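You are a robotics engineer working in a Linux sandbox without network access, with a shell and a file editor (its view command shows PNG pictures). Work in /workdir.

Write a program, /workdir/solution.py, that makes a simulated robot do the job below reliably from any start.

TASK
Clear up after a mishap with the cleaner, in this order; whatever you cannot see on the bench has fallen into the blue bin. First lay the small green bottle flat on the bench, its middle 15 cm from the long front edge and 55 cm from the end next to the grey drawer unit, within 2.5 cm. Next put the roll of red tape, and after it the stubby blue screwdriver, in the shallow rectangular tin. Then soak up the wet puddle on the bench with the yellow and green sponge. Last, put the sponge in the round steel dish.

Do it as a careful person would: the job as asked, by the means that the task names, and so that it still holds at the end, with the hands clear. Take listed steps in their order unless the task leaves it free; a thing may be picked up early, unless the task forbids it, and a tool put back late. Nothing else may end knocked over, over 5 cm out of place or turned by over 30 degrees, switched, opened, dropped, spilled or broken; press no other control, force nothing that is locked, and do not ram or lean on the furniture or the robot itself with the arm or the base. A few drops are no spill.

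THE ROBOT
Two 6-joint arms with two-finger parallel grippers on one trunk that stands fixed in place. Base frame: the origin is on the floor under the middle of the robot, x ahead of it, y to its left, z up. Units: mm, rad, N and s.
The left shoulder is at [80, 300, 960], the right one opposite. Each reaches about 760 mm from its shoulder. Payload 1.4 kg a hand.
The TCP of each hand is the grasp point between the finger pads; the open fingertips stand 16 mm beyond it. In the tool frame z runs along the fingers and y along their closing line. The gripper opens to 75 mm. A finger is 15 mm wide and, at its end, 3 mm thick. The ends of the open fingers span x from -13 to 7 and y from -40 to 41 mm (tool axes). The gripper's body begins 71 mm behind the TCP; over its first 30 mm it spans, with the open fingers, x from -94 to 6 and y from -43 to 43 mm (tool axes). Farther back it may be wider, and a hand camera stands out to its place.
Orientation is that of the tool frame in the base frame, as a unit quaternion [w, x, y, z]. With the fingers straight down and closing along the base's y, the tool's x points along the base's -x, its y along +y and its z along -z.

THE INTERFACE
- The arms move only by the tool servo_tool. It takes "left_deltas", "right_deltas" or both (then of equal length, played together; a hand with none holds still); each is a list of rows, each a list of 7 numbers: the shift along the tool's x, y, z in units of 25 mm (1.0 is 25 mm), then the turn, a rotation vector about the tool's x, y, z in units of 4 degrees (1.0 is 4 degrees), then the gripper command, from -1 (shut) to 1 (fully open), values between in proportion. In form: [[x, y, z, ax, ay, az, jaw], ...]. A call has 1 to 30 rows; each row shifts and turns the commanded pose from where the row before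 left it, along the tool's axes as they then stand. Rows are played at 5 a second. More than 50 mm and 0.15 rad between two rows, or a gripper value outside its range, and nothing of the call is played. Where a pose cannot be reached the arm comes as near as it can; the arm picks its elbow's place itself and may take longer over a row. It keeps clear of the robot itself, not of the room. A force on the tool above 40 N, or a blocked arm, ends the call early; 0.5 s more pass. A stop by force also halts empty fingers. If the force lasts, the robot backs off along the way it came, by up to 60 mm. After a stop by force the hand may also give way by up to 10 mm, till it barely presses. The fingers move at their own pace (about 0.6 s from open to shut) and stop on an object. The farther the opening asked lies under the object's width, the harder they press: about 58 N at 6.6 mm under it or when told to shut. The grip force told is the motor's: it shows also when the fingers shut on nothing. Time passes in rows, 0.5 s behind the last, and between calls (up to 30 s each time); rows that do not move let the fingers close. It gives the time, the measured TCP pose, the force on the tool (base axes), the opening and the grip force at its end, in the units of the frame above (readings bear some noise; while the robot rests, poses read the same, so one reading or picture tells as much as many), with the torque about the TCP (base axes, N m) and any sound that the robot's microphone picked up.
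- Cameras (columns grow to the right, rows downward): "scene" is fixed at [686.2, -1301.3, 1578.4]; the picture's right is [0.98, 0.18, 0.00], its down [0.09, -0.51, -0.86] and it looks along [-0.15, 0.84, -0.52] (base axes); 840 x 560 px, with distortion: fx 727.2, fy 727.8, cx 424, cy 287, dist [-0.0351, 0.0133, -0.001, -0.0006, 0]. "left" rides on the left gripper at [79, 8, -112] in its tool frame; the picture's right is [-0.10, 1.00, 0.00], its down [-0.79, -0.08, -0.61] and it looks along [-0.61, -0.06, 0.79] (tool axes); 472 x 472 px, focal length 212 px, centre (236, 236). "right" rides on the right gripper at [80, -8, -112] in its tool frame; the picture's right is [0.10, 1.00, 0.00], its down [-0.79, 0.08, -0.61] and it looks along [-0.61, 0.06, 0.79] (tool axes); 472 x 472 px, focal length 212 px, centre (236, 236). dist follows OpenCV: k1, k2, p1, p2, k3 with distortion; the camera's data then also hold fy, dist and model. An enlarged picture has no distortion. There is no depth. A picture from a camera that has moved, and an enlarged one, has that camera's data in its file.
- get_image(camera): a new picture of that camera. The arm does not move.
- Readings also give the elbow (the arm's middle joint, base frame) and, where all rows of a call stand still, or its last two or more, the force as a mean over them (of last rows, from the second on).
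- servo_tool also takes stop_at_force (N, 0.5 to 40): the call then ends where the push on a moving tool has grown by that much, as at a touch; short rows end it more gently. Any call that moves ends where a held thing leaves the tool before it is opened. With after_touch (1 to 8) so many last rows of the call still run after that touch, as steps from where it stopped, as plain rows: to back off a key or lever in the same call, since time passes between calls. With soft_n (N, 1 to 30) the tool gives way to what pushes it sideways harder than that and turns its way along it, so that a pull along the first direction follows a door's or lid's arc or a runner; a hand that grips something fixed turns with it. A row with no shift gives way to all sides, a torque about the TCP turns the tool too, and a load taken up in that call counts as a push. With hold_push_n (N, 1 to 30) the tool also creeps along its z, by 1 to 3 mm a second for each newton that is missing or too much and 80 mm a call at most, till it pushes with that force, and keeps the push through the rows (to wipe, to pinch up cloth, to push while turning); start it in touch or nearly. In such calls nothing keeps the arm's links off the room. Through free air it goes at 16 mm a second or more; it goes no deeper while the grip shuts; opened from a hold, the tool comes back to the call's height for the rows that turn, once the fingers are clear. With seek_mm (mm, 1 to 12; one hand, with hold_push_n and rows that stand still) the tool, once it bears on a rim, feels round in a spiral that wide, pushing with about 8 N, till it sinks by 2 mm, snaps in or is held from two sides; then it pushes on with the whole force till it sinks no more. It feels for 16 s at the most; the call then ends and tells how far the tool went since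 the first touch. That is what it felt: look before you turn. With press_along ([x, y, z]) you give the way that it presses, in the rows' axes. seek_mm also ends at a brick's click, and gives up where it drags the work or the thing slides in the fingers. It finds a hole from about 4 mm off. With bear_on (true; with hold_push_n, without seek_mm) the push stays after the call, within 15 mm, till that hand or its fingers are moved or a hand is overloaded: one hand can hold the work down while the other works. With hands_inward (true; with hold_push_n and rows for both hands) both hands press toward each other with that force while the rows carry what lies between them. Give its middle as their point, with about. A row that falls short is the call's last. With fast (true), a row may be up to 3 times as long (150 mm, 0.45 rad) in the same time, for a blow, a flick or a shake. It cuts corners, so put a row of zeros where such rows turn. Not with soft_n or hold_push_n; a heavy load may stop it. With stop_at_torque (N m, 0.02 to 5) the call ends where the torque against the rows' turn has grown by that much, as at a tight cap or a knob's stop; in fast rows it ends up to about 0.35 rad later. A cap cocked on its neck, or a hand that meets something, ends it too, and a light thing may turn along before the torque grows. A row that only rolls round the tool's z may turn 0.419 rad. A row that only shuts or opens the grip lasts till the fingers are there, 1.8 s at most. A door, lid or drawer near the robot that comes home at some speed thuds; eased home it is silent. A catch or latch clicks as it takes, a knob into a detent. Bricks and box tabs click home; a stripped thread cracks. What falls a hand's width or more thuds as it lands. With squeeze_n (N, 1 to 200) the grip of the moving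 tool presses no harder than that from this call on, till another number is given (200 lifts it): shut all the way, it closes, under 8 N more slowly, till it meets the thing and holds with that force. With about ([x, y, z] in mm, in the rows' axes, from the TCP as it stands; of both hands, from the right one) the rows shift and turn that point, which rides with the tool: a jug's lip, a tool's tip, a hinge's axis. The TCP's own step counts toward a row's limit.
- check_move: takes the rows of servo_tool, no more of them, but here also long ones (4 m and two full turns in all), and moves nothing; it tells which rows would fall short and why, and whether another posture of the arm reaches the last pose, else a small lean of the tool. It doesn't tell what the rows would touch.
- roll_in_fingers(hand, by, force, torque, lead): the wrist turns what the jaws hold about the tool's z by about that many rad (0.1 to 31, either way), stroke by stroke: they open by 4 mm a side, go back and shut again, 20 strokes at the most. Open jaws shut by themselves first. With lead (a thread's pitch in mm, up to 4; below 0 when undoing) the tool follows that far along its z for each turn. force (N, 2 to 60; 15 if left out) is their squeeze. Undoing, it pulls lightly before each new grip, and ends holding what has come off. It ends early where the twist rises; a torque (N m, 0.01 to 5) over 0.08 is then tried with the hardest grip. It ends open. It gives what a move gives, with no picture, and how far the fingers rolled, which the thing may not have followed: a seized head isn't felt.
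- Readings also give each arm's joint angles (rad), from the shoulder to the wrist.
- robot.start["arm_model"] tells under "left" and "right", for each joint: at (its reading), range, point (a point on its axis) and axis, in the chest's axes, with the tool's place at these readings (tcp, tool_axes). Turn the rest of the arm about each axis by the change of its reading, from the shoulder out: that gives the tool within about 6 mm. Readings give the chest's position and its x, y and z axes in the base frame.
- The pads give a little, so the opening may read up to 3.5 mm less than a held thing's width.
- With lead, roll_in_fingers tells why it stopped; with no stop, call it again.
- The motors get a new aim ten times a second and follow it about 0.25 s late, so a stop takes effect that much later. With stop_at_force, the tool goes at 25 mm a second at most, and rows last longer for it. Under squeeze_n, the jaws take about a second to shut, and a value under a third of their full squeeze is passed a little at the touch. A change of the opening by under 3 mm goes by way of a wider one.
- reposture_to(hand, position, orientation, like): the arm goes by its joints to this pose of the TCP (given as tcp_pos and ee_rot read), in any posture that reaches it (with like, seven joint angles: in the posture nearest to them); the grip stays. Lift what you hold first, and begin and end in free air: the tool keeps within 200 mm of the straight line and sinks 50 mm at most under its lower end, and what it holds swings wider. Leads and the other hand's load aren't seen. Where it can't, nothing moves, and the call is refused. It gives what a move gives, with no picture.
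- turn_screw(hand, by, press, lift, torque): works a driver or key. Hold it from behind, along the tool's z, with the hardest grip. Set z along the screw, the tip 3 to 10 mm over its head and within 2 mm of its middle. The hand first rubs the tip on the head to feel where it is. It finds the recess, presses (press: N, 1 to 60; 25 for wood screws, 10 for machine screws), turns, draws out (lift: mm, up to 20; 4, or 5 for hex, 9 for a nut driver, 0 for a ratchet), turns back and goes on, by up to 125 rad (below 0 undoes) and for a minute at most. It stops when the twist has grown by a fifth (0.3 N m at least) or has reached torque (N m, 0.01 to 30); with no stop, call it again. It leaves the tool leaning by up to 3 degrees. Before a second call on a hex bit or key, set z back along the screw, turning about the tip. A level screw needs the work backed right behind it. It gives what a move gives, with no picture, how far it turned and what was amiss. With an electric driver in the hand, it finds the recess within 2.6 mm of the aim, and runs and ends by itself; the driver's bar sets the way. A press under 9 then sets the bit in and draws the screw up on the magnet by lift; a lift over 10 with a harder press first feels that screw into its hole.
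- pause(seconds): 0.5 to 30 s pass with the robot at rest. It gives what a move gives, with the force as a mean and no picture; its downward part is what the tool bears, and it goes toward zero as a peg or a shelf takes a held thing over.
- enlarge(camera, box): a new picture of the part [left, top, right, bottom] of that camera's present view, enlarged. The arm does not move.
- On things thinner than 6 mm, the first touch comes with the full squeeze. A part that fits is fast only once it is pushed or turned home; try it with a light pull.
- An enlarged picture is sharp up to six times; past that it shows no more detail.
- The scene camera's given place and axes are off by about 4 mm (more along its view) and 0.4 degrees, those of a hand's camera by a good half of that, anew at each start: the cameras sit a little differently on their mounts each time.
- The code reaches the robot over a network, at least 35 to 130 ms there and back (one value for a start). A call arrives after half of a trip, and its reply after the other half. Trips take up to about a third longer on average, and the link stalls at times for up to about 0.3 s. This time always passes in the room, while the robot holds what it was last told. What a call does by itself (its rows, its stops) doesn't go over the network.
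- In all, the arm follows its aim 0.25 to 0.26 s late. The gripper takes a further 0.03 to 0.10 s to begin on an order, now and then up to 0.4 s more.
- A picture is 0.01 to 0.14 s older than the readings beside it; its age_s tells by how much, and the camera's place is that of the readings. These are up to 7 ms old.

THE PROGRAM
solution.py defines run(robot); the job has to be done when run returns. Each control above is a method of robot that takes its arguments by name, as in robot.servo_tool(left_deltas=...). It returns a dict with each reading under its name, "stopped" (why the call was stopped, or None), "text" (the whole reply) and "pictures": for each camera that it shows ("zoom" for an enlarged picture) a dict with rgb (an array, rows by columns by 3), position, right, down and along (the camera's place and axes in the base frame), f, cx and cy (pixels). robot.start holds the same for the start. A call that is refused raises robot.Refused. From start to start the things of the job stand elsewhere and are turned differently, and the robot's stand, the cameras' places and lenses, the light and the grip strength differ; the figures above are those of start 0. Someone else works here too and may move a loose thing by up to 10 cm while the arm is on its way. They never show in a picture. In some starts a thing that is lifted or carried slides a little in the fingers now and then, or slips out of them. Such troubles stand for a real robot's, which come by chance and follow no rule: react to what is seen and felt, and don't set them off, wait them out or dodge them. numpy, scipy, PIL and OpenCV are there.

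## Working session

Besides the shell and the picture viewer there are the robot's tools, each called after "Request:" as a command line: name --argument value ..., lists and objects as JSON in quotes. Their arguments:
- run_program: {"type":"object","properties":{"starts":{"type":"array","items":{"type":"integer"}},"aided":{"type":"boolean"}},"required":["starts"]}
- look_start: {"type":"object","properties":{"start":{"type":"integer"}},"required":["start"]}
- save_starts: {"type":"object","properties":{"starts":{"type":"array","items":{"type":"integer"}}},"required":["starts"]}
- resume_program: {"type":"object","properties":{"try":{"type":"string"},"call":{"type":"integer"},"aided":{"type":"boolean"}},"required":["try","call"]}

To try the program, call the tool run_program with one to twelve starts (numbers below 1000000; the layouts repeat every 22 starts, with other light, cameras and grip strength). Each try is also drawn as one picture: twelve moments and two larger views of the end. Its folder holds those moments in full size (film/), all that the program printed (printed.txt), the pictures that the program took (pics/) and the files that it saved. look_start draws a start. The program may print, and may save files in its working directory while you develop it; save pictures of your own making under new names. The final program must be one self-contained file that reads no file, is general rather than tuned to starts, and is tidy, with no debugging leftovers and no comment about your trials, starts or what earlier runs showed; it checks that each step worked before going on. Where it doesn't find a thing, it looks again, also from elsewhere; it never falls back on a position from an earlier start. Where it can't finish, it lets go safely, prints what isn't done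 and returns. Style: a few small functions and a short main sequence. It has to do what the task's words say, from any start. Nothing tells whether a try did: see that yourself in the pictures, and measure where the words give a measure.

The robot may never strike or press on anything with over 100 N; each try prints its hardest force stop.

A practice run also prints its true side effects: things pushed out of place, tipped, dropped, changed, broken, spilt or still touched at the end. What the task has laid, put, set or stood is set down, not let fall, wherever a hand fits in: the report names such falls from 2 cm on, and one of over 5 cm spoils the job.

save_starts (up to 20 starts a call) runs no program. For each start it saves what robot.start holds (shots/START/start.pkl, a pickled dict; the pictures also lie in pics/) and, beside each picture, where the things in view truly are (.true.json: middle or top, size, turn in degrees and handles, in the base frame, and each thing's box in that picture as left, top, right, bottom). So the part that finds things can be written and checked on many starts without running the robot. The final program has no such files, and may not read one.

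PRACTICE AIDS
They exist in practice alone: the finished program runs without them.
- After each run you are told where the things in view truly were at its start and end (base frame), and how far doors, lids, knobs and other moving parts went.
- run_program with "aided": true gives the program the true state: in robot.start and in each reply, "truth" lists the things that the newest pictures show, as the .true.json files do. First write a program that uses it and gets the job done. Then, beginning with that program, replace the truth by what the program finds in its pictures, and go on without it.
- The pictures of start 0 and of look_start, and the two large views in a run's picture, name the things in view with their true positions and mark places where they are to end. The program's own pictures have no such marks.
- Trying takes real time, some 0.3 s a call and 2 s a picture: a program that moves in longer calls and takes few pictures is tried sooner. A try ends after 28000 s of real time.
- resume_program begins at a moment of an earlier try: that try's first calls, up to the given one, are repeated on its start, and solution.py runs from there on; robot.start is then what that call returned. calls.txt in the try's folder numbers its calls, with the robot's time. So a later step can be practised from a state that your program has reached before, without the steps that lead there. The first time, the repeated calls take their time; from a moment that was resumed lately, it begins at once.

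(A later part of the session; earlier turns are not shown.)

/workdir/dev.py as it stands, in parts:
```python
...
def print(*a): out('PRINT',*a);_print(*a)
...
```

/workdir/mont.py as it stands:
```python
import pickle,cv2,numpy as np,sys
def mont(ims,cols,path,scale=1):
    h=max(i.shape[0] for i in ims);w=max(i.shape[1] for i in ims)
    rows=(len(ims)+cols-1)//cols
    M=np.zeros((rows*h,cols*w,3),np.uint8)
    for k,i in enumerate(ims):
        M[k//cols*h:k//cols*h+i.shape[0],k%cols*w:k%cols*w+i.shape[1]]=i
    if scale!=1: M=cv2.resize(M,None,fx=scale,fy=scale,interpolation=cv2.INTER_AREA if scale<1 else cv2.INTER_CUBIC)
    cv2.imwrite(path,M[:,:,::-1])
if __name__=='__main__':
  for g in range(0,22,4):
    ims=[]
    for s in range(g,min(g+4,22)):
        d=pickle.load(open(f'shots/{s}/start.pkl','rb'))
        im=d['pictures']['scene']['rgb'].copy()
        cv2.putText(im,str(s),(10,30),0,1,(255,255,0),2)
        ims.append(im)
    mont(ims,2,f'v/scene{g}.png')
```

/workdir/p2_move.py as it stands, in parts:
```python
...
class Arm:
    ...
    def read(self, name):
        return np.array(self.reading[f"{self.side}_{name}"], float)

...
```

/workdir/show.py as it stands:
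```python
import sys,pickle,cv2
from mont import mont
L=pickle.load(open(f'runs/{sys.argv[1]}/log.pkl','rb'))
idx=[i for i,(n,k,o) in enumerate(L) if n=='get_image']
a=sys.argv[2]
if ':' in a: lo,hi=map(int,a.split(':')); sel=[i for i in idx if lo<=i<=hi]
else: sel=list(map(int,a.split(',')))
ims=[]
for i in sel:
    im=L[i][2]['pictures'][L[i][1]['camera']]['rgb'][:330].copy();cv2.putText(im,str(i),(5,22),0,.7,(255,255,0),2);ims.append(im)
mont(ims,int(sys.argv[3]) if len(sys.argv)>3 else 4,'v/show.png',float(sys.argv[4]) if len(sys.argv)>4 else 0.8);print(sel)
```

View /workdir/v/show.png

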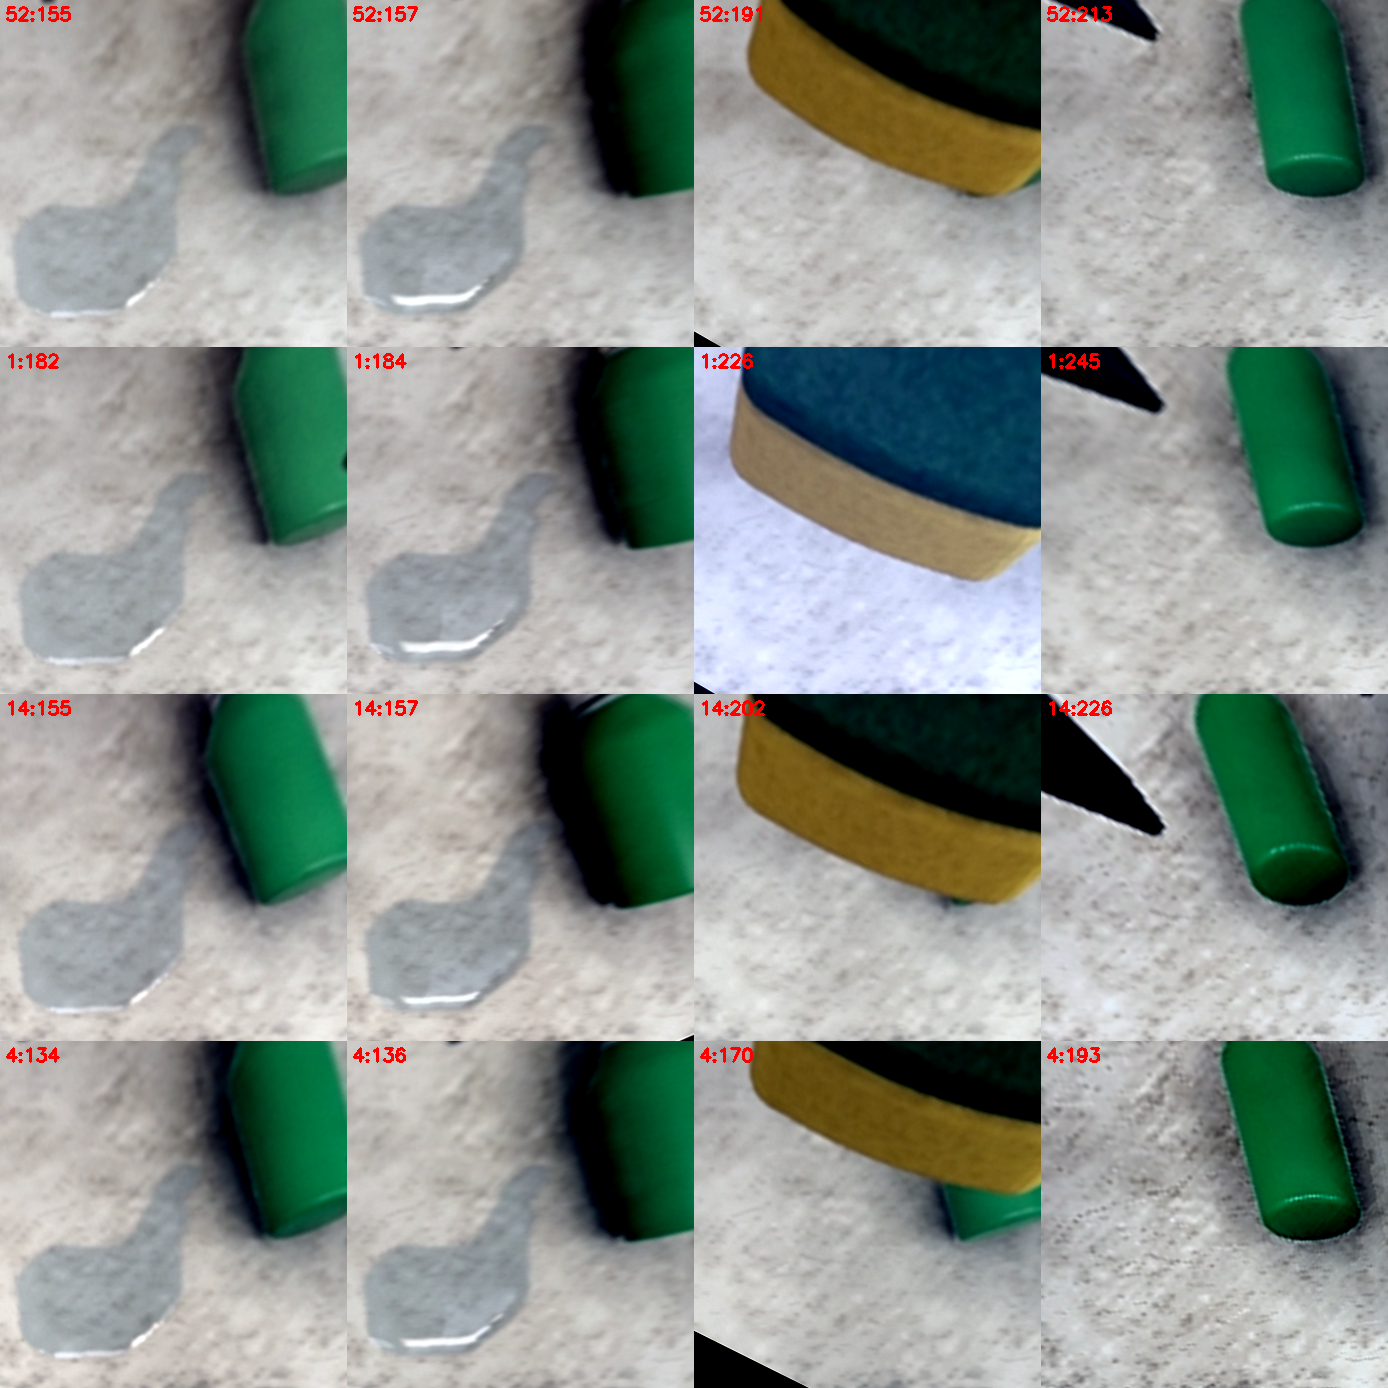

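Request:
run_program --starts '[55,17,18,19,20,21,29]' --aided true

```text
start 55: the program ran to its end; ended at 532 s after 316 calls; force stops 0; side effects: none; picture: runs/017_start55/film.png
truly, at the start (base frame, mm): cleaner bottle middle [534.0, -229.0, 786.0], turned -166.0 degrees; wide bench top top [650.0, -120.0, 760.0], turned -90.0 degrees; insulating tape middle [591.0, -168.0, 773.0], turned -90.0 degrees; cleaner tin middle [500.0, -438.0, 776.0], turned -141.0 degrees; stubby screwdriver middle [510.0, -140.0, 780.0], turned -90.0 degrees; sponge middle [688.0, 33.0, 776.0]; screw dish middle [581.0, 340.0, 781.0], turned -171.0 degrees; bottle cap middle [521.0, -179.0, 786.0], turned -166.0 degrees; steel bin middle [570.0, -180.0, 802.0], turned -90.0 degrees; core offcut middle [625.0, -261.0, 767.0], turned 8.0 degrees; core offcut middle [564.0, -90.0, 767.0], turned 109.0 degrees; core offcut middle [624.0, -96.0, 767.0], turned -71.0 degrees; choke core middle [756.0, -347.0, 778.0], turned -125.0 degrees; copper coil middle [752.0, -360.0, 778.0], turned -125.0 degrees; dust brush middle [750.0, 230.0, 768.0], turned -86.0 degrees; copper coil middle [766.0, -339.0, 778.0], turned -125.0 degrees
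truly, at the end (base frame, mm): cleaner bottle middle [580.0, 43.0, 781.0], turned 106.0 degrees; wide bench top top [650.0, -120.0, 760.0], turned -90.0 degrees; insulating tape middle [472.0, -447.0, 773.0], turned 152.0 degrees; cleaner tin middle [500.0, -440.0, 776.0], turned -146.0 degrees; stubby screwdriver middle [512.0, -446.0, 788.0], turned -157.0 degrees; sponge middle [581.0, 342.0, 806.0]; screw dish middle [581.0, 340.0, 781.0], turned -171.0 degrees; core offcut middle [625.0, -261.0, 767.0], turned 9.0 degrees; steel bin middle [570.0, -180.0, 802.0], turned -90.0 degrees; copper coil middle [752.0, -360.0, 778.0], turned -125.0 degrees; scrap scale tare button middle [754.0, 410.0, 779.0], slid to -0.0 (shut 0.0, open 2.0); choke core middle [756.0, -347.0, 778.0], turned -125.0 degrees; choke core middle [765.0, -442.0, 778.0], turned -70.0 degrees; copper coil middle [765.0, -429.0, 778.0], turned -70.0 degrees; copper coil middle [773.0, -452.0, 778.0], turned -70.0 degrees; copper coil middle [766.0, -339.0, 778.0], turned -125.0 degrees
truly, parts that move: supply rocker switch turns from -11 (shut) to 11 (open) degrees: -11 at the start, -11 to -11 on the way, -11 at the end; scrap scale tare button slides from 0 (shut) to 2 (open) mm: -0 at the start, -0 to -0 on the way, -0 at the end; supply fan wheel turns from 0 (shut) to 360 (open) degrees: 0 at the start, 0 to 0 on the way, 0 at the end
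Trying again, because something is under the left hand.

start 17: the program ran to its end; ended at 400 s after 220 calls; force stops 0; side effects: none; picture: runs/017_start17/film.png
truly, at the start (base frame, mm): cleaner bottle middle [484.0, -229.0, 786.0], turned -166.0 degrees; wide bench top top [600.0, -120.0, 760.0], turned -90.0 degrees; insulating tape middle [541.0, -168.0, 773.0], turned -90.0 degrees; cleaner tin middle [439.0, -505.0, 776.0], turned -131.0 degrees; stubby screwdriver middle [460.0, -140.0, 780.0], turned -90.0 degrees; sponge middle [564.0, 123.0, 776.0]; screw dish middle [482.0, 284.0, 781.0], turned 156.0 degrees; bottle cap middle [471.0, -179.0, 786.0], turned -166.0 degrees; steel bin middle [520.0, -180.0, 802.0], turned -90.0 degrees; core offcut middle [575.0, -261.0, 767.0], turned 8.0 degrees; core offcut middle [514.0, -90.0, 767.0], turned 109.0 degrees; core offcut middle [574.0, -96.0, 767.0], turned -71.0 degrees; choke core middle [706.0, -347.0, 778.0], turned -125.0 degrees; copper coil middle [702.0, -360.0, 778.0], turned -125.0 degrees; dust brush middle [700.0, 230.0, 768.0], turned -86.0 degrees; copper coil middle [716.0, -339.0, 778.0], turned -125.0 degrees
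truly, at the end (base frame, mm): cleaner bottle middle [534.0, 39.0, 781.0], turned 100.0 degrees; wide bench top top [600.0, -120.0, 760.0], turned -90.0 degrees; insulating tape middle [472.0, -489.0, 773.0], turned -98.0 degrees; cleaner tin middle [444.0, -501.0, 776.0], turned -133.0 degrees; stubby screwdriver middle [432.0, -513.0, 787.0], turned 7.0 degrees; sponge middle [486.0, 283.0, 790.0]; screw dish middle [482.0, 284.0, 781.0], turned 156.0 degrees; core offcut middle [575.0, -261.0, 767.0], turned 8.0 degrees; steel bin middle [520.0, -180.0, 802.0], turned -90.0 degrees; copper coil middle [702.0, -360.0, 778.0], turned -125.0 degrees; choke core middle [715.0, -442.0, 778.0], turned -70.0 degrees; choke core middle [706.0, -347.0, 778.0], turned -125.0 degrees; copper coil middle [715.0, -429.0, 778.0], turned -70.0 degrees; copper coil middle [723.0, -452.0, 778.0], turned -70.0 degrees; copper coil middle [716.0, -339.0, 778.0], turned -125.0 degrees; steel yoke middle [731.0, -365.0, 778.0], turned -125.0 degrees
truly, parts that move: scrap scale tare button slides from 0 (shut) to 2 (open) mm: -0 at the start, -0 to -0 on the way, -0 at the end; supply rocker switch turns from -11 (shut) to 11 (open) degrees: -11 at the start, -11 to -11 on the way, -11 at the end; supply fan wheel turns from 0 (shut) to 360 (open) degrees: 0 at the start, 0 to 0 on the way, 0 at the end

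start 18: the program ran to its end; ended at 365 s after 199 calls; force stops 0; side effects: none; picture: runs/017_start18/film.png
truly, at the start (base frame, mm): cleaner bottle middle [484.0, -179.0, 786.0], turned -166.0 degrees; insulating tape middle [541.0, -118.0, 773.0], turned -90.0 degrees; cleaner tin middle [479.0, -340.0, 776.0], turned -51.0 degrees; stubby screwdriver middle [460.0, -90.0, 780.0], turned -90.0 degrees; sponge middle [649.0, 76.0, 776.0]; screw dish middle [530.0, 336.0, 781.0], turned 68.0 degrees; bottle cap middle [471.0, -129.0, 786.0], turned -166.0 degrees; core offcut middle [575.0, -211.0, 767.0], turned 8.0 degrees; steel bin middle [520.0, -130.0, 802.0], turned -90.0 degrees; core offcut middle [514.0, -40.0, 767.0], turned 109.0 degrees; copper coil middle [702.0, -310.0, 778.0], turned -125.0 degrees; dust brush middle [700.0, 280.0, 768.0], turned -86.0 degrees; choke core middle [706.0, -297.0, 778.0], turned -125.0 degrees; core offcut middle [574.0, -46.0, 767.0], turned -71.0 degrees; copper coil middle [716.0, -289.0, 778.0], turned -125.0 degrees; copper coil middle [715.0, -379.0, 778.0], turned -70.0 degrees
truly, at the end (base frame, mm): cleaner bottle middle [536.0, 78.0, 782.0], turned 105.0 degrees; insulating tape middle [451.0, -325.0, 773.0], turned 19.0 degrees; cleaner tin middle [480.0, -338.0, 776.0], turned -47.0 degrees; stubby screwdriver middle [499.0, -336.0, 787.0], turned 144.0 degrees; sponge middle [531.0, 335.0, 790.0]; screw dish middle [530.0, 336.0, 781.0], turned 68.0 degrees; scrap scale tare button middle [704.0, 460.0, 779.0], slid to -0.0 (shut 0.0, open 2.0); choke core middle [715.0, -392.0, 778.0], turned -70.0 degrees; copper coil middle [715.0, -379.0, 778.0], turned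 -70.0 degrees; copper coil middle [723.0, -402.0, 778.0], turned -70.0 degrees; steel bin middle [520.0, -130.0, 802.0], turned -90.0 degrees; copper coil middle [702.0, -310.0, 778.0], turned -125.0 degrees; choke core middle [706.0, -297.0, 778.0], turned -125.0 degrees; dust brush middle [700.0, 280.0, 768.0], turned -86.0 degrees; copper coil middle [716.0, -289.0, 778.0], turned -125.0 degrees; steel yoke middle [744.0, -381.0, 778.0], turned -70.0 degrees
truly, parts that move: scrap scale tare button slides from 0 (shut) to 2 (open) mm: -0 at the start, -0 to -0 on the way, -0 at the end; supply rocker switch turns from -11 (shut) to 11 (open) degrees: -11 at the start, -11 to -11 on the way, -11 at the end; dead supply fan wheel turns from 0 (shut) to 360 (open) degrees: 0 at the start, 0 to 0 on the way, 0 at the end; supply fan wheel turns from 0 (shut) to 360 (open) degrees: 0 at the start, 0 to 0 on the way, 0 at the end

start 19: the program ran to its end; ended at 376 s after 197 calls; force stops 0; side effects: none; picture: runs/017_start19/film.png
truly, at the start (base frame, mm): cleaner bottle middle [434.0, -229.0, 786.0], turned -166.0 degrees; insulating tape middle [491.0, -168.0, 773.0], turned -90.0 degrees; cleaner tin middle [485.0, -506.0, 776.0], turned -132.0 degrees; stubby screwdriver middle [410.0, -140.0, 780.0], turned -90.0 degrees; sponge middle [592.0, 37.0, 776.0]; screw dish middle [474.0, 340.0, 781.0], turned 23.0 degrees; bottle cap middle [421.0, -179.0, 786.0], turned -166.0 degrees; steel bin middle [470.0, -180.0, 802.0], turned -90.0 degrees; core offcut middle [525.0, -261.0, 767.0], turned 8.0 degrees; core offcut middle [464.0, -90.0, 767.0], turned 109.0 degrees; core offcut middle [524.0, -96.0, 767.0], turned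 -71.0 degrees; choke core middle [656.0, -347.0, 778.0], turned -125.0 degrees; copper coil middle [652.0, -360.0, 778.0], turned -125.0 degrees; dust brush middle [650.0, 230.0, 768.0], turned -86.0 degrees; copper coil middle [666.0, -339.0, 778.0], turned -125.0 degrees; steel yoke middle [681.0, -365.0, 778.0], turned -125.0 degrees
truly, at the end (base frame, mm): cleaner bottle middle [488.0, 26.0, 782.0], turned 95.0 degrees; wide bench top top [550.0, -120.0, 760.0], turned -90.0 degrees; insulating tape middle [515.0, -483.0, 773.0], turned -116.0 degrees; cleaner tin middle [490.0, -500.0, 776.0], turned -134.0 degrees; stubby screwdriver middle [476.0, -510.0, 787.0], turned 3.0 degrees; sponge middle [475.0, 341.0, 790.0]; screw dish middle [474.0, 340.0, 781.0], turned 23.0 degrees; core offcut middle [525.0, -262.0, 767.0], turned 8.0 degrees; scrap scale tare button middle [654.0, 410.0, 779.0], slid to -0.0 (shut 0.0, open 2.0); copper coil middle [652.0, -360.0, 778.0], turned -125.0 degrees; choke core middle [665.0, -442.0, 778.0], turned -70.0 degrees; copper coil middle [665.0, -429.0, 778.0], turned -70.0 degrees; steel bin middle [470.0, -180.0, 802.0], turned -90.0 degrees; choke core middle [656.0, -347.0, 778.0], turned -125.0 degrees; copper coil middle [673.0, -452.0, 778.0], turned -70.0 degrees; copper coil middle [666.0, -339.0, 778.0], turned -125.0 degrees
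truly, parts that move: supply rocker switch turns from -11 (shut) to 11 (open) degrees: -11 at the start, -11 to -11 on the way, -11 at the end; scrap scale tare button slides from 0 (shut) to 2 (open) mm: -0 at the start, -0 to -0 on the way, -0 at the end; dead supply fan wheel turns from 0 (shut) to 360 (open) degrees: 0 at the start, 0 to 0 on the way, 0 at the end; supply fan wheel turns from 0 (shut) to 360 (open) degrees: 0 at the start, 0 to 0 on the way, 0 at the end

start 20: the program ran to its end; ended at 376 s after 206 calls; force stops 0; side effects: none; picture: runs/017_start20/film.png
truly, at the start (base frame, mm): cleaner bottle middle [434.0, -179.0, 786.0], turned -166.0 degrees; wide bench top top [550.0, -70.0, 760.0], turned -90.0 degrees; insulating tape middle [491.0, -118.0, 773.0], turned -90.0 degrees; cleaner tin middle [408.0, -447.0, 776.0], turned -29.0 degrees; stubby screwdriver middle [410.0, -90.0, 780.0], turned -90.0 degrees; sponge middle [588.0, 97.0, 776.0]; screw dish middle [517.0, 444.0, 781.0], turned -7.0 degrees; core offcut middle [525.0, -211.0, 767.0], turned 8.0 degrees; bottle cap middle [421.0, -129.0, 786.0], turned -166.0 degrees; steel bin middle [470.0, -130.0, 802.0], turned -90.0 degrees; copper coil middle [652.0, -310.0, 778.0], turned -125.0 degrees; choke core middle [656.0, -297.0, 778.0], turned -125.0 degrees; dust brush middle [650.0, 280.0, 768.0], turned -86.0 degrees; copper coil middle [666.0, -289.0, 778.0], turned -125.0 degrees; core offcut middle [464.0, -40.0, 767.0], turned 109.0 degrees; copper coil middle [665.0, -379.0, 778.0], turned -70.0 degrees
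truly, at the end (base frame, mm): cleaner bottle middle [486.0, 79.0, 782.0], turned 105.0 degrees; insulating tape middle [427.0, -475.0, 773.0], turned -107.0 degrees; cleaner tin middle [409.0, -448.0, 776.0], turned -32.0 degrees; stubby screwdriver middle [400.0, -438.0, 788.0], turned -72.0 degrees; sponge middle [519.0, 441.0, 790.0]; screw dish middle [517.0, 444.0, 781.0], turned -7.0 degrees; scrap scale tare button middle [654.0, 460.0, 779.0], slid to -0.0 (shut 0.0, open 2.0); core offcut middle [525.0, -212.0, 767.0], turned 8.0 degrees; choke core middle [665.0, -392.0, 778.0], turned -70.0 degrees; copper coil middle [665.0, -379.0, 778.0], turned -70.0 degrees; copper coil middle [673.0, -402.0, 778.0], turned -70.0 degrees; copper coil middle [652.0, -310.0, 778.0], turned -125.0 degrees; choke core middle [656.0, -297.0, 778.0], turned -125.0 degrees; steel yoke middle [694.0, -381.0, 778.0], turned -70.0 degrees; copper coil middle [666.0, -289.0, 778.0], turned -125.0 degrees; dust brush middle [650.0, 280.0, 768.0], turned -86.0 degrees
truly, parts that move: scrap scale tare button slides from 0 (shut) to 2 (open) mm: -0 at the start, -0 to -0 on the way, -0 at the end; supply rocker switch turns from -11 (shut) to 11 (open) degrees: -11 at the start, -11 to -11 on the way, -11 at the end; supply fan wheel turns from 0 (shut) to 360 (open) degrees: 0 at the start, 0 to 0 on the way, 0 at the end

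start 21: the program ran to its end; ended at 412 s after 230 calls; force stops 0; side effects: none; picture: runs/017_start21/film.png
truly, at the start (base frame, mm): cleaner bottle middle [484.0, -229.0, 786.0], turned -166.0 degrees; insulating tape middle [541.0, -168.0, 773.0], turned -90.0 degrees; cleaner tin middle [440.0, -525.0, 776.0], turned -25.0 degrees; stubby screwdriver middle [460.0, -140.0, 780.0], turned -90.0 degrees; sponge middle [584.0, 115.0, 776.0]; screw dish middle [533.0, 361.0, 781.0], turned -170.0 degrees; bottle cap middle [471.0, -179.0, 786.0], turned -166.0 degrees; steel bin middle [520.0, -180.0, 802.0], turned -90.0 degrees; core offcut middle [575.0, -261.0, 767.0], turned 8.0 degrees; core offcut middle [514.0, -90.0, 767.0], turned 109.0 degrees; choke core middle [706.0, -347.0, 778.0], turned -125.0 degrees; copper coil middle [702.0, -360.0, 778.0], turned -125.0 degrees; dust brush middle [700.0, 230.0, 768.0], turned -86.0 degrees; copper coil middle [716.0, -339.0, 778.0], turned -125.0 degrees; steel yoke middle [731.0, -365.0, 778.0], turned -125.0 degrees; copper coil middle [715.0, -429.0, 778.0], turned -70.0 degrees
truly, at the end (base frame, mm): cleaner bottle middle [534.0, 32.0, 782.0], turned 105.0 degrees; wide bench top top [600.0, -120.0, 760.0], turned -90.0 degrees; insulating tape middle [412.0, -524.0, 773.0], turned 141.0 degrees; cleaner tin middle [441.0, -522.0, 776.0], turned -21.0 degrees; stubby screwdriver middle [458.0, -510.0, 787.0], turned 166.0 degrees; sponge middle [532.0, 364.0, 790.0]; screw dish middle [533.0, 361.0, 781.0], turned -170.0 degrees; core offcut middle [574.0, -261.0, 767.0], turned 9.0 degrees; steel bin middle [519.0, -180.0, 802.0], turned -90.0 degrees; scrap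 scale tare button middle [704.0, 410.0, 779.0], slid to -0.0 (shut 0.0, open 2.0); copper coil middle [702.0, -360.0, 778.0], turned -125.0 degrees; choke core middle [715.0, -442.0, 778.0], turned -70.0 degrees; choke core middle [706.0, -347.0, 778.0], turned -125.0 degrees; copper coil middle [715.0, -429.0, 778.0], turned -70.0 degrees; copper coil middle [723.0, -452.0, 778.0], turned -70.0 degrees; copper coil middle [716.0, -339.0, 778.0], turned -125.0 degrees
truly, parts that move: supply rocker switch turns from -11 (shut) to 11 (open) degrees: -11 at the start, -11 to -11 on the way, -11 at the end; scrap scale tare button slides from 0 (shut) to 2 (open) mm: -0 at the start, -0 to -0 on the way, -0 at the end; supply fan wheel turns from 0 (shut) to 360 (open) degrees: 0 at the start, 0 to 0 on the way, 0 at the end
Trying again, because the tin is not where it was.
Trying again, because the tin is not where it was.
Trying again, because the tin is not where it was.

start 29: the program ran to its end; ended at 440 s after 246 calls; force stops 0; side effects: none; picture: runs/017_start29/film.png
truly, at the start (base frame, mm): cleaner bottle middle [534.0, -229.0, 786.0], turned -166.0 degrees; wide bench top top [650.0, -120.0, 760.0], turned -90.0 degrees; insulating tape middle [591.0, -168.0, 773.0], turned -90.0 degrees; cleaner tin middle [499.0, -388.0, 776.0], turned 41.0 degrees; stubby screwdriver middle [510.0, -140.0, 780.0], turned -90.0 degrees; sponge middle [688.0, 18.0, 776.0]; screw dish middle [619.0, 375.0, 781.0], turned 97.0 degrees; bottle cap middle [521.0, -179.0, 786.0], turned -166.0 degrees; steel bin middle [570.0, -180.0, 802.0], turned -90.0 degrees; core offcut middle [625.0, -261.0, 767.0], turned 8.0 degrees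; core offcut middle [564.0, -90.0, 767.0], turned 109.0 degrees; core offcut middle [624.0, -96.0, 767.0], turned -71.0 degrees; choke core middle [756.0, -347.0, 778.0], turned -125.0 degrees; copper coil middle [752.0, -360.0, 778.0], turned -125.0 degrees; dust brush middle [750.0, 230.0, 768.0], turned -86.0 degrees; copper coil middle [766.0, -339.0, 778.0], turned -125.0 degrees
truly, at the end (base frame, mm): cleaner bottle middle [581.0, 33.0, 782.0], turned 95.0 degrees; wide bench top top [650.0, -120.0, 760.0], turned -90.0 degrees; insulating tape middle [512.0, -357.0, 773.0], turned -64.0 degrees; cleaner tin middle [499.0, -386.0, 776.0], turned 42.0 degrees; stubby screwdriver middle [492.0, -397.0, 788.0], turned 80.0 degrees; sponge middle [622.0, 375.0, 790.0]; screw dish middle [619.0, 375.0, 781.0], turned 97.0 degrees; core offcut middle [625.0, -261.0, 767.0], turned 9.0 degrees; steel bin middle [570.0, -180.0, 802.0], turned -90.0 degrees; scrap scale tare button middle [754.0, 410.0, 779.0], slid to -0.0 (shut 0.0, open 2.0); copper coil middle [752.0, -360.0, 778.0], turned -125.0 degrees; choke core middle [765.0, -442.0, 778.0], turned -70.0 degrees; choke core middle [756.0, -347.0, 778.0], turned -125.0 degrees; copper coil middle [765.0, -429.0, 778.0], turned -70.0 degrees; copper coil middle [773.0, -452.0, 778.0], turned -70.0 degrees; copper coil middle [766.0, -339.0, 778.0], turned -125.0 degrees
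truly, parts that move: scrap scale tare button slides from 0 (shut) to 2 (open) mm: -0 at the start, -0 to -0 on the way, -0 at the end; dead supply fan wheel turns from 0 (shut) to 360 (open) degrees: 0 at the start, 0 to 0 on the way, 0 at the end; supply fan wheel turns from 0 (shut) to 360 (open) degrees: 0 at the start, 0 to 0 on the way, 0 at the end; supply rocker switch turns from -11 (shut) to 11 (open) degrees: -11 at the start, -11 to -11 on the way, -11 at the end
Trying again, because something is under the right hand.
```

```bash
cd /workdir && sed -n 12,62p runs/017_start55/dev.txt | cut -c1-170; grep "PLAN sponge\|PLACE sponge\|spot sponge\| dab \| wet \|PRINT" runs/017_start55/dev.txt | tail -32| cut -c1-170
```

```text
 14 spot sponge 0.40 LOW [692.  38.] 142 err [4. 5.] 2 z776 tilt None  forms 0.32 0.40 0.26 0.18 0.20 0.34 0.21 0.15
 15 move l [522. 123. 941.] [-22.  -5. -13.] d [ 9. 10.  1.] F [-11.   5.  -4.] o 74.8 sp 1
 16 look l [ 0.2  8.5 -2.6  2.2  3.2 -0.3] 1157 120
 16 spot sponge 0.81  [691.  37.] 142 err [3. 4.] 2 z776 tilt None  forms 0.81 0.38
 16 puddle (896, array([502.8, 124.9, 760. ]), array([52, 80,  0])) goal (array([579.8,  36.5, 760. ]), np.float64(0.25)) true [580.  30. 802.]
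 17 move l [510. 113. 936.] [-23.  -5. -11.] d [-2.  2. -4.] F [ 5. -3.  1.] o 74.8 sp 2
 18 look l [ 0.5  9.3 -3.5  2.5  3.2 -0.3] 1200 120
 18 spot sponge 1.09  [691.  37.] 142 err [3. 4.] 2 z776 tilt None  forms 0.81 1.09 0.37 0.66
 18 PLAN sponge 7.1 (15, 0, 19) 180 50 [691.  37. 760. 142.   0.] [518. 516. 760. 195.   0.] 
 19 jaws l [510. 114. 935.] [-23.  -5. -11.] d [0. 0. 0.] F [ 7. -3.  1.] o 74.8 sp 2
 20 move l [679.  45. 891.] [-38. -30. -39.] d [ 3. -4. -9.] F [-0. -0.  1.] o 74.8 sp -2
 21 look l [  1.3   6.7 -14.7   2.6   3.2  -0.5] 196 26
 21 confirm sponge 0.74  [691.  37.] 140 err [3. 4.] 0 z776 tilt None  seen 0.79
 22 move l [677.  50. 826.] [-40. -32. -37.] d [ 1.  1. -1.] F [ 5. -2.  2.] o 74.8 sp 11
 23 look l [  2.2   7.1 -13.8   2.3   3.1  -0.2] 102 93
 23 confirm sponge 0.85  [691.  37.] 142 err [3. 4.] 2 z776 tilt None  seen 1.00
 24 move l [676.  49. 806.] [-38. -31. -39.] d [-0.  1. -1.] F [10. -4. -0.] o 74.8 sp 17
 25 move l [679.  44. 798.] [-39. -32. -40.] d [ 3. -5. 15.] F [-1.  1.  3.] o 74.8 sp 18
 26 trim l [678.  47. 788.] [-38. -32. -40.] d [ 2. -2.  6.] F [-10.   4.   5.] o 74.8 sp 19
 27 jaws l [678.  42. 788.] [-39. -33. -40.] d [0. 0. 0.] F [-11.   3.   4.] o 37.5 sp 19
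 28 move l [676.  49. 806.] [-38. -31. -38.] d [ -3.   6. -17.] F [-8.  2. -0.] o 31.0 sp 15
 29 move l [679.  42. 898.] [-39. -33. -40.] d [ 1. -1. -2.] F [-2.  1. -1.] o 21.8 sp 5
 29 PLACE sponge 3.3 (15, 0, 19) 180 50  [518. 516. 760. 195.   0.] 
 30 move l [505. 502. 910.] [ 14.  13. -46.] d [ 5. -9. 10.] F [-1. -0. -2.] o 21.8 sp 143
 31 look l [ 1.9 -3.2 -9.5 -1.   3.6 -0.2] 372 120
 32 move l [501. 511. 841.] [ 15.  13. -48.] d [ 2. -0. -2.] F [0. 0. 2.] o 21.8 sp 114
 33 look l [ 3.  -4.  -9.7 -1.   3.3 -0.1] 215 120
 34 move l [499. 511. 827.] [ 15.  13. -48.] d [-0. -0. -0.] F [ 1. -1.  2.] o 21.8 sp 108
 35 move l [505. 516. 808.] [ 15.  14. -50.] d [ 6.  4. 11.] F [-0.  0.  6.] o 21.8 sp 106
 36 move l [507. 522. 795.] [ 15.  15. -51.] d [ 8. 11. 16.] F [-3.  1. 10.] o 19.4 sp 104
 36 PRINT Trying again, because something is under the left hand.
 38 move l [501. 514. 812.] [ 15.  14. -49.] d [ -6.  -8. -18.] F [-1. -0. -2.] o 19.4 sp 107
 39 move l [505. 520. 893.] [ 16.  15. -50.] d [-2. -2. -7.] F [ 1. -0. -3.] o 19.4 sp 127
 39 PLACE sponge 3.3 (15, 0, 19) 180 50  [518. 516. 760. 195.   0.] 
 40 move l [501. 511. 901.] [ 15.  13. -49.] d [1. 0. 1.] F [-2. -1. -3.] o 19.4 sp 127
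 41 look l [  1.6  -0.8 -10.7  -1.    3.5   0.1] 355 120
 42 move l [498. 511. 840.] [ 15.  13. -47.] d [-1. -1. -3.] F [2. 1. 3.] o 19.4 sp 112
 43 trim l [499. 511. 841.] [ 15.  13. -48.] d [-1. -0. -1.] F [ 0. -0. -1.] o 19.4 sp 113
 44 look l [  2.1  -1.7 -10.6  -1.    3.3   0.1] 201 120
 45 move l [501. 513. 831.] [ 15.  13. -49.] d [1. 1. 4.] F [ 0. -0.  3.] o 19.4 sp 109
 46 trim l [500. 509. 825.] [ 15.  13. -48.] d [-0. -2. -2.] F [1. 1. 2.] o 19.4 sp 108
 47 trim l [499. 512. 826.] [ 15.  13. -48.] d [-1.  1. -1.] F [ 2.  1. -1.] o 19.4 sp 108
 48 move l [505. 515. 809.] [ 15.  14. -50.] d [ 6.  3. 12.] F [-2. -1.  6.] o 19.4 sp 106
 49 move l [506. 524. 793.] [ 16.  16. -51.] d [ 7. 13. 14.] F [-6. -3.  8.] o 19.4 sp 104
 50 jaws l [501. 510. 776.] [ 15.  12. -49.] d [0. 0. 0.] F [2. 0. 3.] o 74.9 sp 103
 51 move l [496. 508. 805.] [ 15.  12. -48.] d [-4. -2. -6.] F [ 0.  0. -4.] o 74.9 sp 104
 52 move l [502. 511. 899.] [ 15.  13. -49.] d [ 1.  1. -1.] F [ 1.  1. -1.] o 74.9 sp 128
 53 move l [500. 508. 949.] [ 25.   7. -14.] d [-3. -2.  9.] F [-1. -1. -1.] o 74.9 sp 13
 54 look l [-1.  -1.8 -2.2 -1.3  3.2 -0.4] 672 120
 54 spot sponge 1.07  [530. 495.] 194 err [1. 7.] 1 z793 tilt None  forms 0.38 0.67 0.78 1.07
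 55 move l [415. 430. 984.] [20.  2. -7.] d [3. 2. 4.] F [2. 1. 0.] o 74.9 sp 7
 14 spot sponge 0.40 LOW [692.  38.] 142 err [4. 5.] 2 z776 tilt None  forms 0.32 0.40 0.26 0.18 0.20 0.34 0.21 0.15
 16 spot sponge 0.81  [691.  37.] 142 err [3. 4.] 2 z776 tilt None  forms 0.81 0.38
 18 spot sponge 1.09  [691.  37.] 142 err [3. 4.] 2 z776 tilt None  forms 0.81 1.09 0.37 0.66
 18 PLAN sponge 7.1 (15, 0, 19) 180 50 [691.  37. 760. 142.   0.] [518. 516. 760. 195.   0.] 
 29 PLACE sponge 3.3 (15, 0, 19) 180 50  [518. 516. 760. 195.   0.] 
 36 PRINT Trying again, because something is under the left hand.
 39 PLACE sponge 3.3 (15, 0, 19) 180 50  [518. 516. 760. 195.   0.] 
 54 spot sponge 1.07  [530. 495.] 194 err [1. 7.] 1 z793 tilt None  forms 0.38 0.67 0.78 1.07
205 spot sponge 1.06  [530. 495.] 194 err [1. 7.] 1 z793 tilt None  forms 0.40 0.68 0.78 1.06
205 PLAN sponge 0.6 (0, 0, 36) 180 20 [530. 495. 760. 194.   0.] [507. 120. 760. 200.   0.] 
216 PLACE sponge 0.6 (0, 0, 36) 180 20  [507. 120. 760. 200.   0.] 
218 dab [494.8 128.1 760.  200.    0. ] room 57 37 of 346 least depth 4
221 dab [534.8  88.4 760.  200.    0. ] room 8 37 of 309 least depth 4
224 dab [493.5 140.4 760.  200.    0. ] room 67 36 of 272 least depth 4
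228 dab [496.1 115.8 760.  200.    0. ] room 46 33 of 236 least depth 4
231 dab [487.6 147.9 760.  200.    0. ] room 76 31 of 203 least depth 4
234 dab [496.3 106.3 760.  200.    0. ] room 38 31 of 172 least depth 4
237 dab [509.1  88.7 760.  200.    0. ] room 17 29 of 141 least depth 4
243 dab [500.4  95.1 760.  200.    0. ] room 26 28 of 112 least depth 4
247 dab [478.9 154.3 760.  200.    0. ] room 83 18 of 84 least depth 4
251 dab [495.5 134.8 760.  200.    0. ] room 61 18 of 66 least depth 4
258 dab [496.8 122.5 760.  200.    0. ] room 51 17 of 48 least depth 4
261 dab [495.6  99.7 760.  200.    0. ] room 33 14 of 31 least depth 4
264 dab [513.   86.9 760.  200.    0. ] room 14 7 of 17 least depth 4
268 dab [463.  145.3 760.  200.    0. ] room 84 3 of 10 least depth 4
272 dab [468.9 137.8 760.  200.    0. ] room 75 3 of 7 least depth 4
275 dab [488.6 109.9 760.  200.    0. ] room 44 2 of 4 least depth 4
279 dab [493.   89.2 760.  200.    0. ] room 25 2 of 2 least depth 4
289 wet 0
291 PLACE sponge 0.1 (0, 0, 36) 180 20  [581. 345. 772. 190.   0.] loc [0. 0.] 190
312 spot sponge 1.08  [584. 348.] 190 err [3. 6.] 1 z806 tilt None  forms 0.40 0.67 0.80 1.08
```

```bash
cd /workdir && grep "PLAN\|PLACE\|tin\|PRINT" runs/017_start21/dev.txt | cut -c1-170; grep -h "confirm tin" runs/01[5-7]*/dev.txt | awk '{print $4, $NF}' | tr '\n' ';'
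```

```text
 14 spot tin 0.30  [ 459. -518.] 64 err [19.  7.] 88 z776 tilt 0 
 16 PLAN sponge 1.7 (0, 0, 19) 0 30 [585. 116. 760.  18.   0.] [472. 516. 760.  15.   0.] 
 29 PLACE sponge 1.0 (0, 0, 19) 0 30  [472. 516. 760.  15.   0.] 
 45 PLAN bottle 7.1 (-10, 0, 22) 0 25 [ 484. -229.  764.  105.    6.] [536.  29. 760.  15.   0.] 
 55 PLACE bottle 3.5 (-10, 0, 22) 0 25  [536.  29. 760.  15.   0.] 
 72 PLAN screwdriver 27.1 (2, 0, 16.5) 0 0 [ 459. -110.  764.  270.  -15.] [ 459. -479.  764.  284.   -6.] loc [35. 17.] 220
 74 PLAN tape 7.7 (0, 24, 9.5) 0 15 [ 541. -169.  764.   60.    0.] [ 457. -549.  764.  374.    0.] loc [-29. -12.] 310
 86 spot tin 0.42  [ 459. -519.] 64 err [19.  6.] 88 z776 tilt 0 
 86 PLACE tape 4.7 (0, 24, 9.5) 0 15  [ 457. -550.  764.  374.    0.] loc [-29. -12.] 310
 90 confirm tin 0.21 LOW [ 430. -505.] 64 err [-10.  20.] 88 z776 tilt 0  seen 0.70
 90 PRINT Trying again, because the tin is not where it was.
 94 spot tin 0.43  [ 459. -519.] 66 err [19.  6.] -88 z776 tilt 0 
 94 PLACE tape 4.7 (0, 24, 9.5) 0 15  [ 458. -550.  764.  376.    0.] loc [-28. -11.] 310
 98 confirm tin 0.21 LOW [ 430. -506.] 65 err [-10.  19.] -90 z776 tilt 0  seen 0.71
 98 PRINT Trying again, because the tin is not where it was.
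102 spot tin 0.47  [ 458. -518.] 66 err [18.  7.] -88 z776 tilt 0 
102 PLACE tape 4.9 (0, 24, 9.5) 0 15  [ 457. -549.  764.  376.    0.] loc [-28. -11.] 310
106 confirm tin 0.21 LOW [ 430. -506.] 65 err [-10.  19.] -90 z776 tilt 0  seen 0.69
106 PRINT Trying again, because the tin is not where it was.
110 spot tin 0.54  [ 438. -528.] -25 err [-2. -3.] 0 z776 tilt 0 
110 PLACE tape 4.7 (0, 24, 9.5) 0 15  [ 407. -526.  764.  285.    0.] loc [-29. -12.] 310
114 confirm tin 0.23 LOW [ 437. -527.] -25 err [-3. -2.] 0 z776 tilt 0  seen 0.69
131 spot tin 0.57  [ 434. -528.] -25 err [-3. -2.] 0 z776 tilt 0 
133 PLAN screwdriver 40.1 (2, 0, 16.5) 180 25 [ 460. -114.  764.  266.   18.] [ 473. -528.  764.  165.   12.] loc [35. 17.] 190
147 spot tin 0.42  [ 434. -527.] -25 err [-3. -1.] 0 z776 tilt 0 
147 PLACE screwdriver 24.0 (2, 0, 16.5) 180 25  [ 473. -527.  764.  165.   12.] loc [35. 17.] 190
154 confirm tin 0.38  [ 435. -528.] -25 err [-2. -2.] 0 z776 tilt 0  seen 0.46
163 spot tin 0.49  [ 440. -523.] -22 err [-1. -1.] -0 z776 tilt 0 
170 PLAN sponge 2.0 (0, 0, 19) 0 20 [475. 519. 760.  15.   0.] [458. 117. 760.  20.   0.] 
180 PLACE sponge 1.5 (0, 0, 19) 0 20  [458. 117. 760.  20.   0.] 
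209 PLACE sponge 1.2 (0, 0, 19) 0 20  [535. 363. 772.  80.   0.] loc [0. 0.] 80
0.35 0;0.26 0;0.32 0;0.28 0;0.38 0;0.19 0;0.40 0;0.26 0;0.44 0;0.41 0;0.41 0;0.39 0.75;0.20 0.65;0.22 0.65;0.38 0.75;0.26 0.67;0.36 0.75;0.34 0.46;0.35 0.75;0.39 0.46;0.36 0.46;0.37 0.44;0.36 0.69;0.23 0.77;0.37 0.75;0.38 0.47;0.19 0.67;0.39 0.78;0.27 0.64;0.40 0.68;0.28 0.42;0.17 0.67;0.25 0.69;0.40 0.75;0.17 0.68;0.21 0.70;0.21 0.71;0.21 0.69;0.23 0.69;0.38 0.46;0.23 0.75;0.30 0.78;0.31 0.77;0.28 0.75;0.41 0.37;
```

```bash
cd /workdir && export OMP_NUM_THREADS=1 OPENBLAS_NUM_THREADS=1 && cat > t31.py <<'E'
import glob,re,pickle,numpy as np,sys
for f in sorted(glob.glob(sys.argv[1]+'/dev.txt')):
    L=open(f).read().split('\n');s=''
    for k,l in enumerate(L):
        if 'PLAN sponge' in l:
            js=[j for j in range(k,min(k+25,len(L))) if ' jaws ' in L[j]]
            if len(js)<2 or any('PRINT' in x for x in L[k:js[1]]): s+=' | retry';continue
            j=js[1];o=lambda x:re.search(r' o ([\d.]+)',x).group(1)
            s+=' | p%s d%s Fz%s o %s %s'%(re.search(r'\) \d+ (\d+)',l).group(1),re.sub(r'[ .]+',' ',re.search(r' d (\[.*?\])',L[j-1]).group(1)),re.search(r'F \[.*?(-?\d+)\.\]',L[j-1]).group(1),o(L[j]),o(L[j+2]))
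    print(f[5:-8],s)
E
python3 t31.py 'runs/01[4-7]_*'; python3 show.py 017_start21 5,7,86,90,110,114 3 1.0
```

```text
014_start38  | p50 d[-0 -2 1 ] Fz1 o 48.1 43.6
014_start44  | retry | retry | retry | p25 d[ 0 1 -0 ] Fz3 o 45.9 43.3 | p20 d[-0 -1 0 ] Fz-1 o 46.1 43.5
014_start47  | p50 d[-0 -0 -3 ] Fz4 o 46.1 46.3 | p20 d[ 1 -2 -1 ] Fz2 o 46.2 46.1
014_start49  | p30 d[ 2 -1 -0 ] Fz-1 o 46.0 45.6 | p15 d[-0 -2 -1 ] Fz1 o 46.1 43.5
014_start54  | p40 d[ 2 1 -1 ] Fz2 o 45.1 42.4 | p15 d[1 1 2 ] Fz1 o 46.3 46.2
014_start66  | retry | retry | p40 d[-1 1 -2 ] Fz-0 o 42.2 41.2 | p20 d[-0 1 -1 ] Fz0 o 46.2 41.6
015_start38  | p50 d[-0 0 -0 ] Fz-1 o 46.3 43.3 | p20 d[1 1 0 ] Fz3 o 45.3 45.0
015_start50  | p45 d[0 0 0 ] Fz1 o 41.8 41.3
015_start52  | p40 d[-1 1 -1 ] Fz1 o 46.6 43.8 | p20 d[-1 0 2 ] Fz2 o 43.3 42.7
015_start55 
015_start56  | p45 d[1 1 0 ] Fz-0 o 42.1 39.1 | p20 d[ 0 1 -0 ] Fz2 o 46.4 41.9
015_start57  | p35 d[-1 -0 -0 ] Fz1 o 48.7 43.9 | p20 d[-1 1 1 ] Fz2 o 46.7 43.7
015_start88  | retry | p30 d[ 1 -0 2 ] Fz1 o 43.9 40.9 | p20 d[-0 1 -1 ] Fz-1 o 43.3 43.3
016_start1  | p40 d[-2 -1 1 ] Fz2 o 44.4 41.3 | p20 d[4 0 2 ] Fz-0 o 43.7 39.3
016_start14  | p40 d[-0 1 -2 ] Fz-1 o 43.4 41.5 | p20 d[-1 0 1 ] Fz2 o 46.9 45.6
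016_start15  | p40 d[ 2 1 -1 ] Fz1 o 43.9 41.1 | p20 d[0 0 2 ] Fz1 o 43.1 43.3
016_start2  | p40 d[-0 -1 1 ] Fz2 o 46.2 42.9 | p20 d[ 0 -1 1 ] Fz2 o 48.0 46.3
016_start4  | p30 d[1 1 0 ] Fz2 o 42.9 41.7 | p20 d[ 0 -0 1 ] Fz2 o 45.4 43.4
016_start50  | p45 d[-1 -0 -0 ] Fz1 o 46.7 43.9 | p20 d[ 1 1 -0 ] Fz-3 o 42.6 39.9
016_start55 
017_start17  | p25 d[ 0 -1 1 ] Fz1 o 46.1 43.4 | p25 d[-0 1 -0 ] Fz3 o 46.3 43.7
017_start18  | p45 d[-0 -0 -0 ] Fz-1 o 44.5 41.8 | p20 d[-1 0 -2 ] Fz-2 o 42.5 42.5
017_start19  | p40 d[ 2 -0 1 ] Fz2 o 44.2 40.9 | p20 d[-1 -0 0 ] Fz2 o 46.2 43.1
017_start20  | p25 d[-1 1 -2 ] Fz0 o 43.6 43.4 | p20 d[ 0 1 -1 ] Fz2 o 44.0 41.4
017_start21  | p30 d[-1 1 0 ] Fz2 o 43.8 39.4 | p20 d[0 1 0 ] Fz1 o 46.3 43.9
017_start29  | p50 d[ 1 1 -2 ] Fz-3 o 44.7 44.7 | p20 d[-1 -0 2 ] Fz1 o 44.3 44.2
017_start55  | p50 d[ 2 -2 6 ] Fz5 o 37.5 21.8 | p20 d[ 1 -1 2 ] Fz2 o 26.0 26.0
[5, 7, 86, 90, 110, 114]
```

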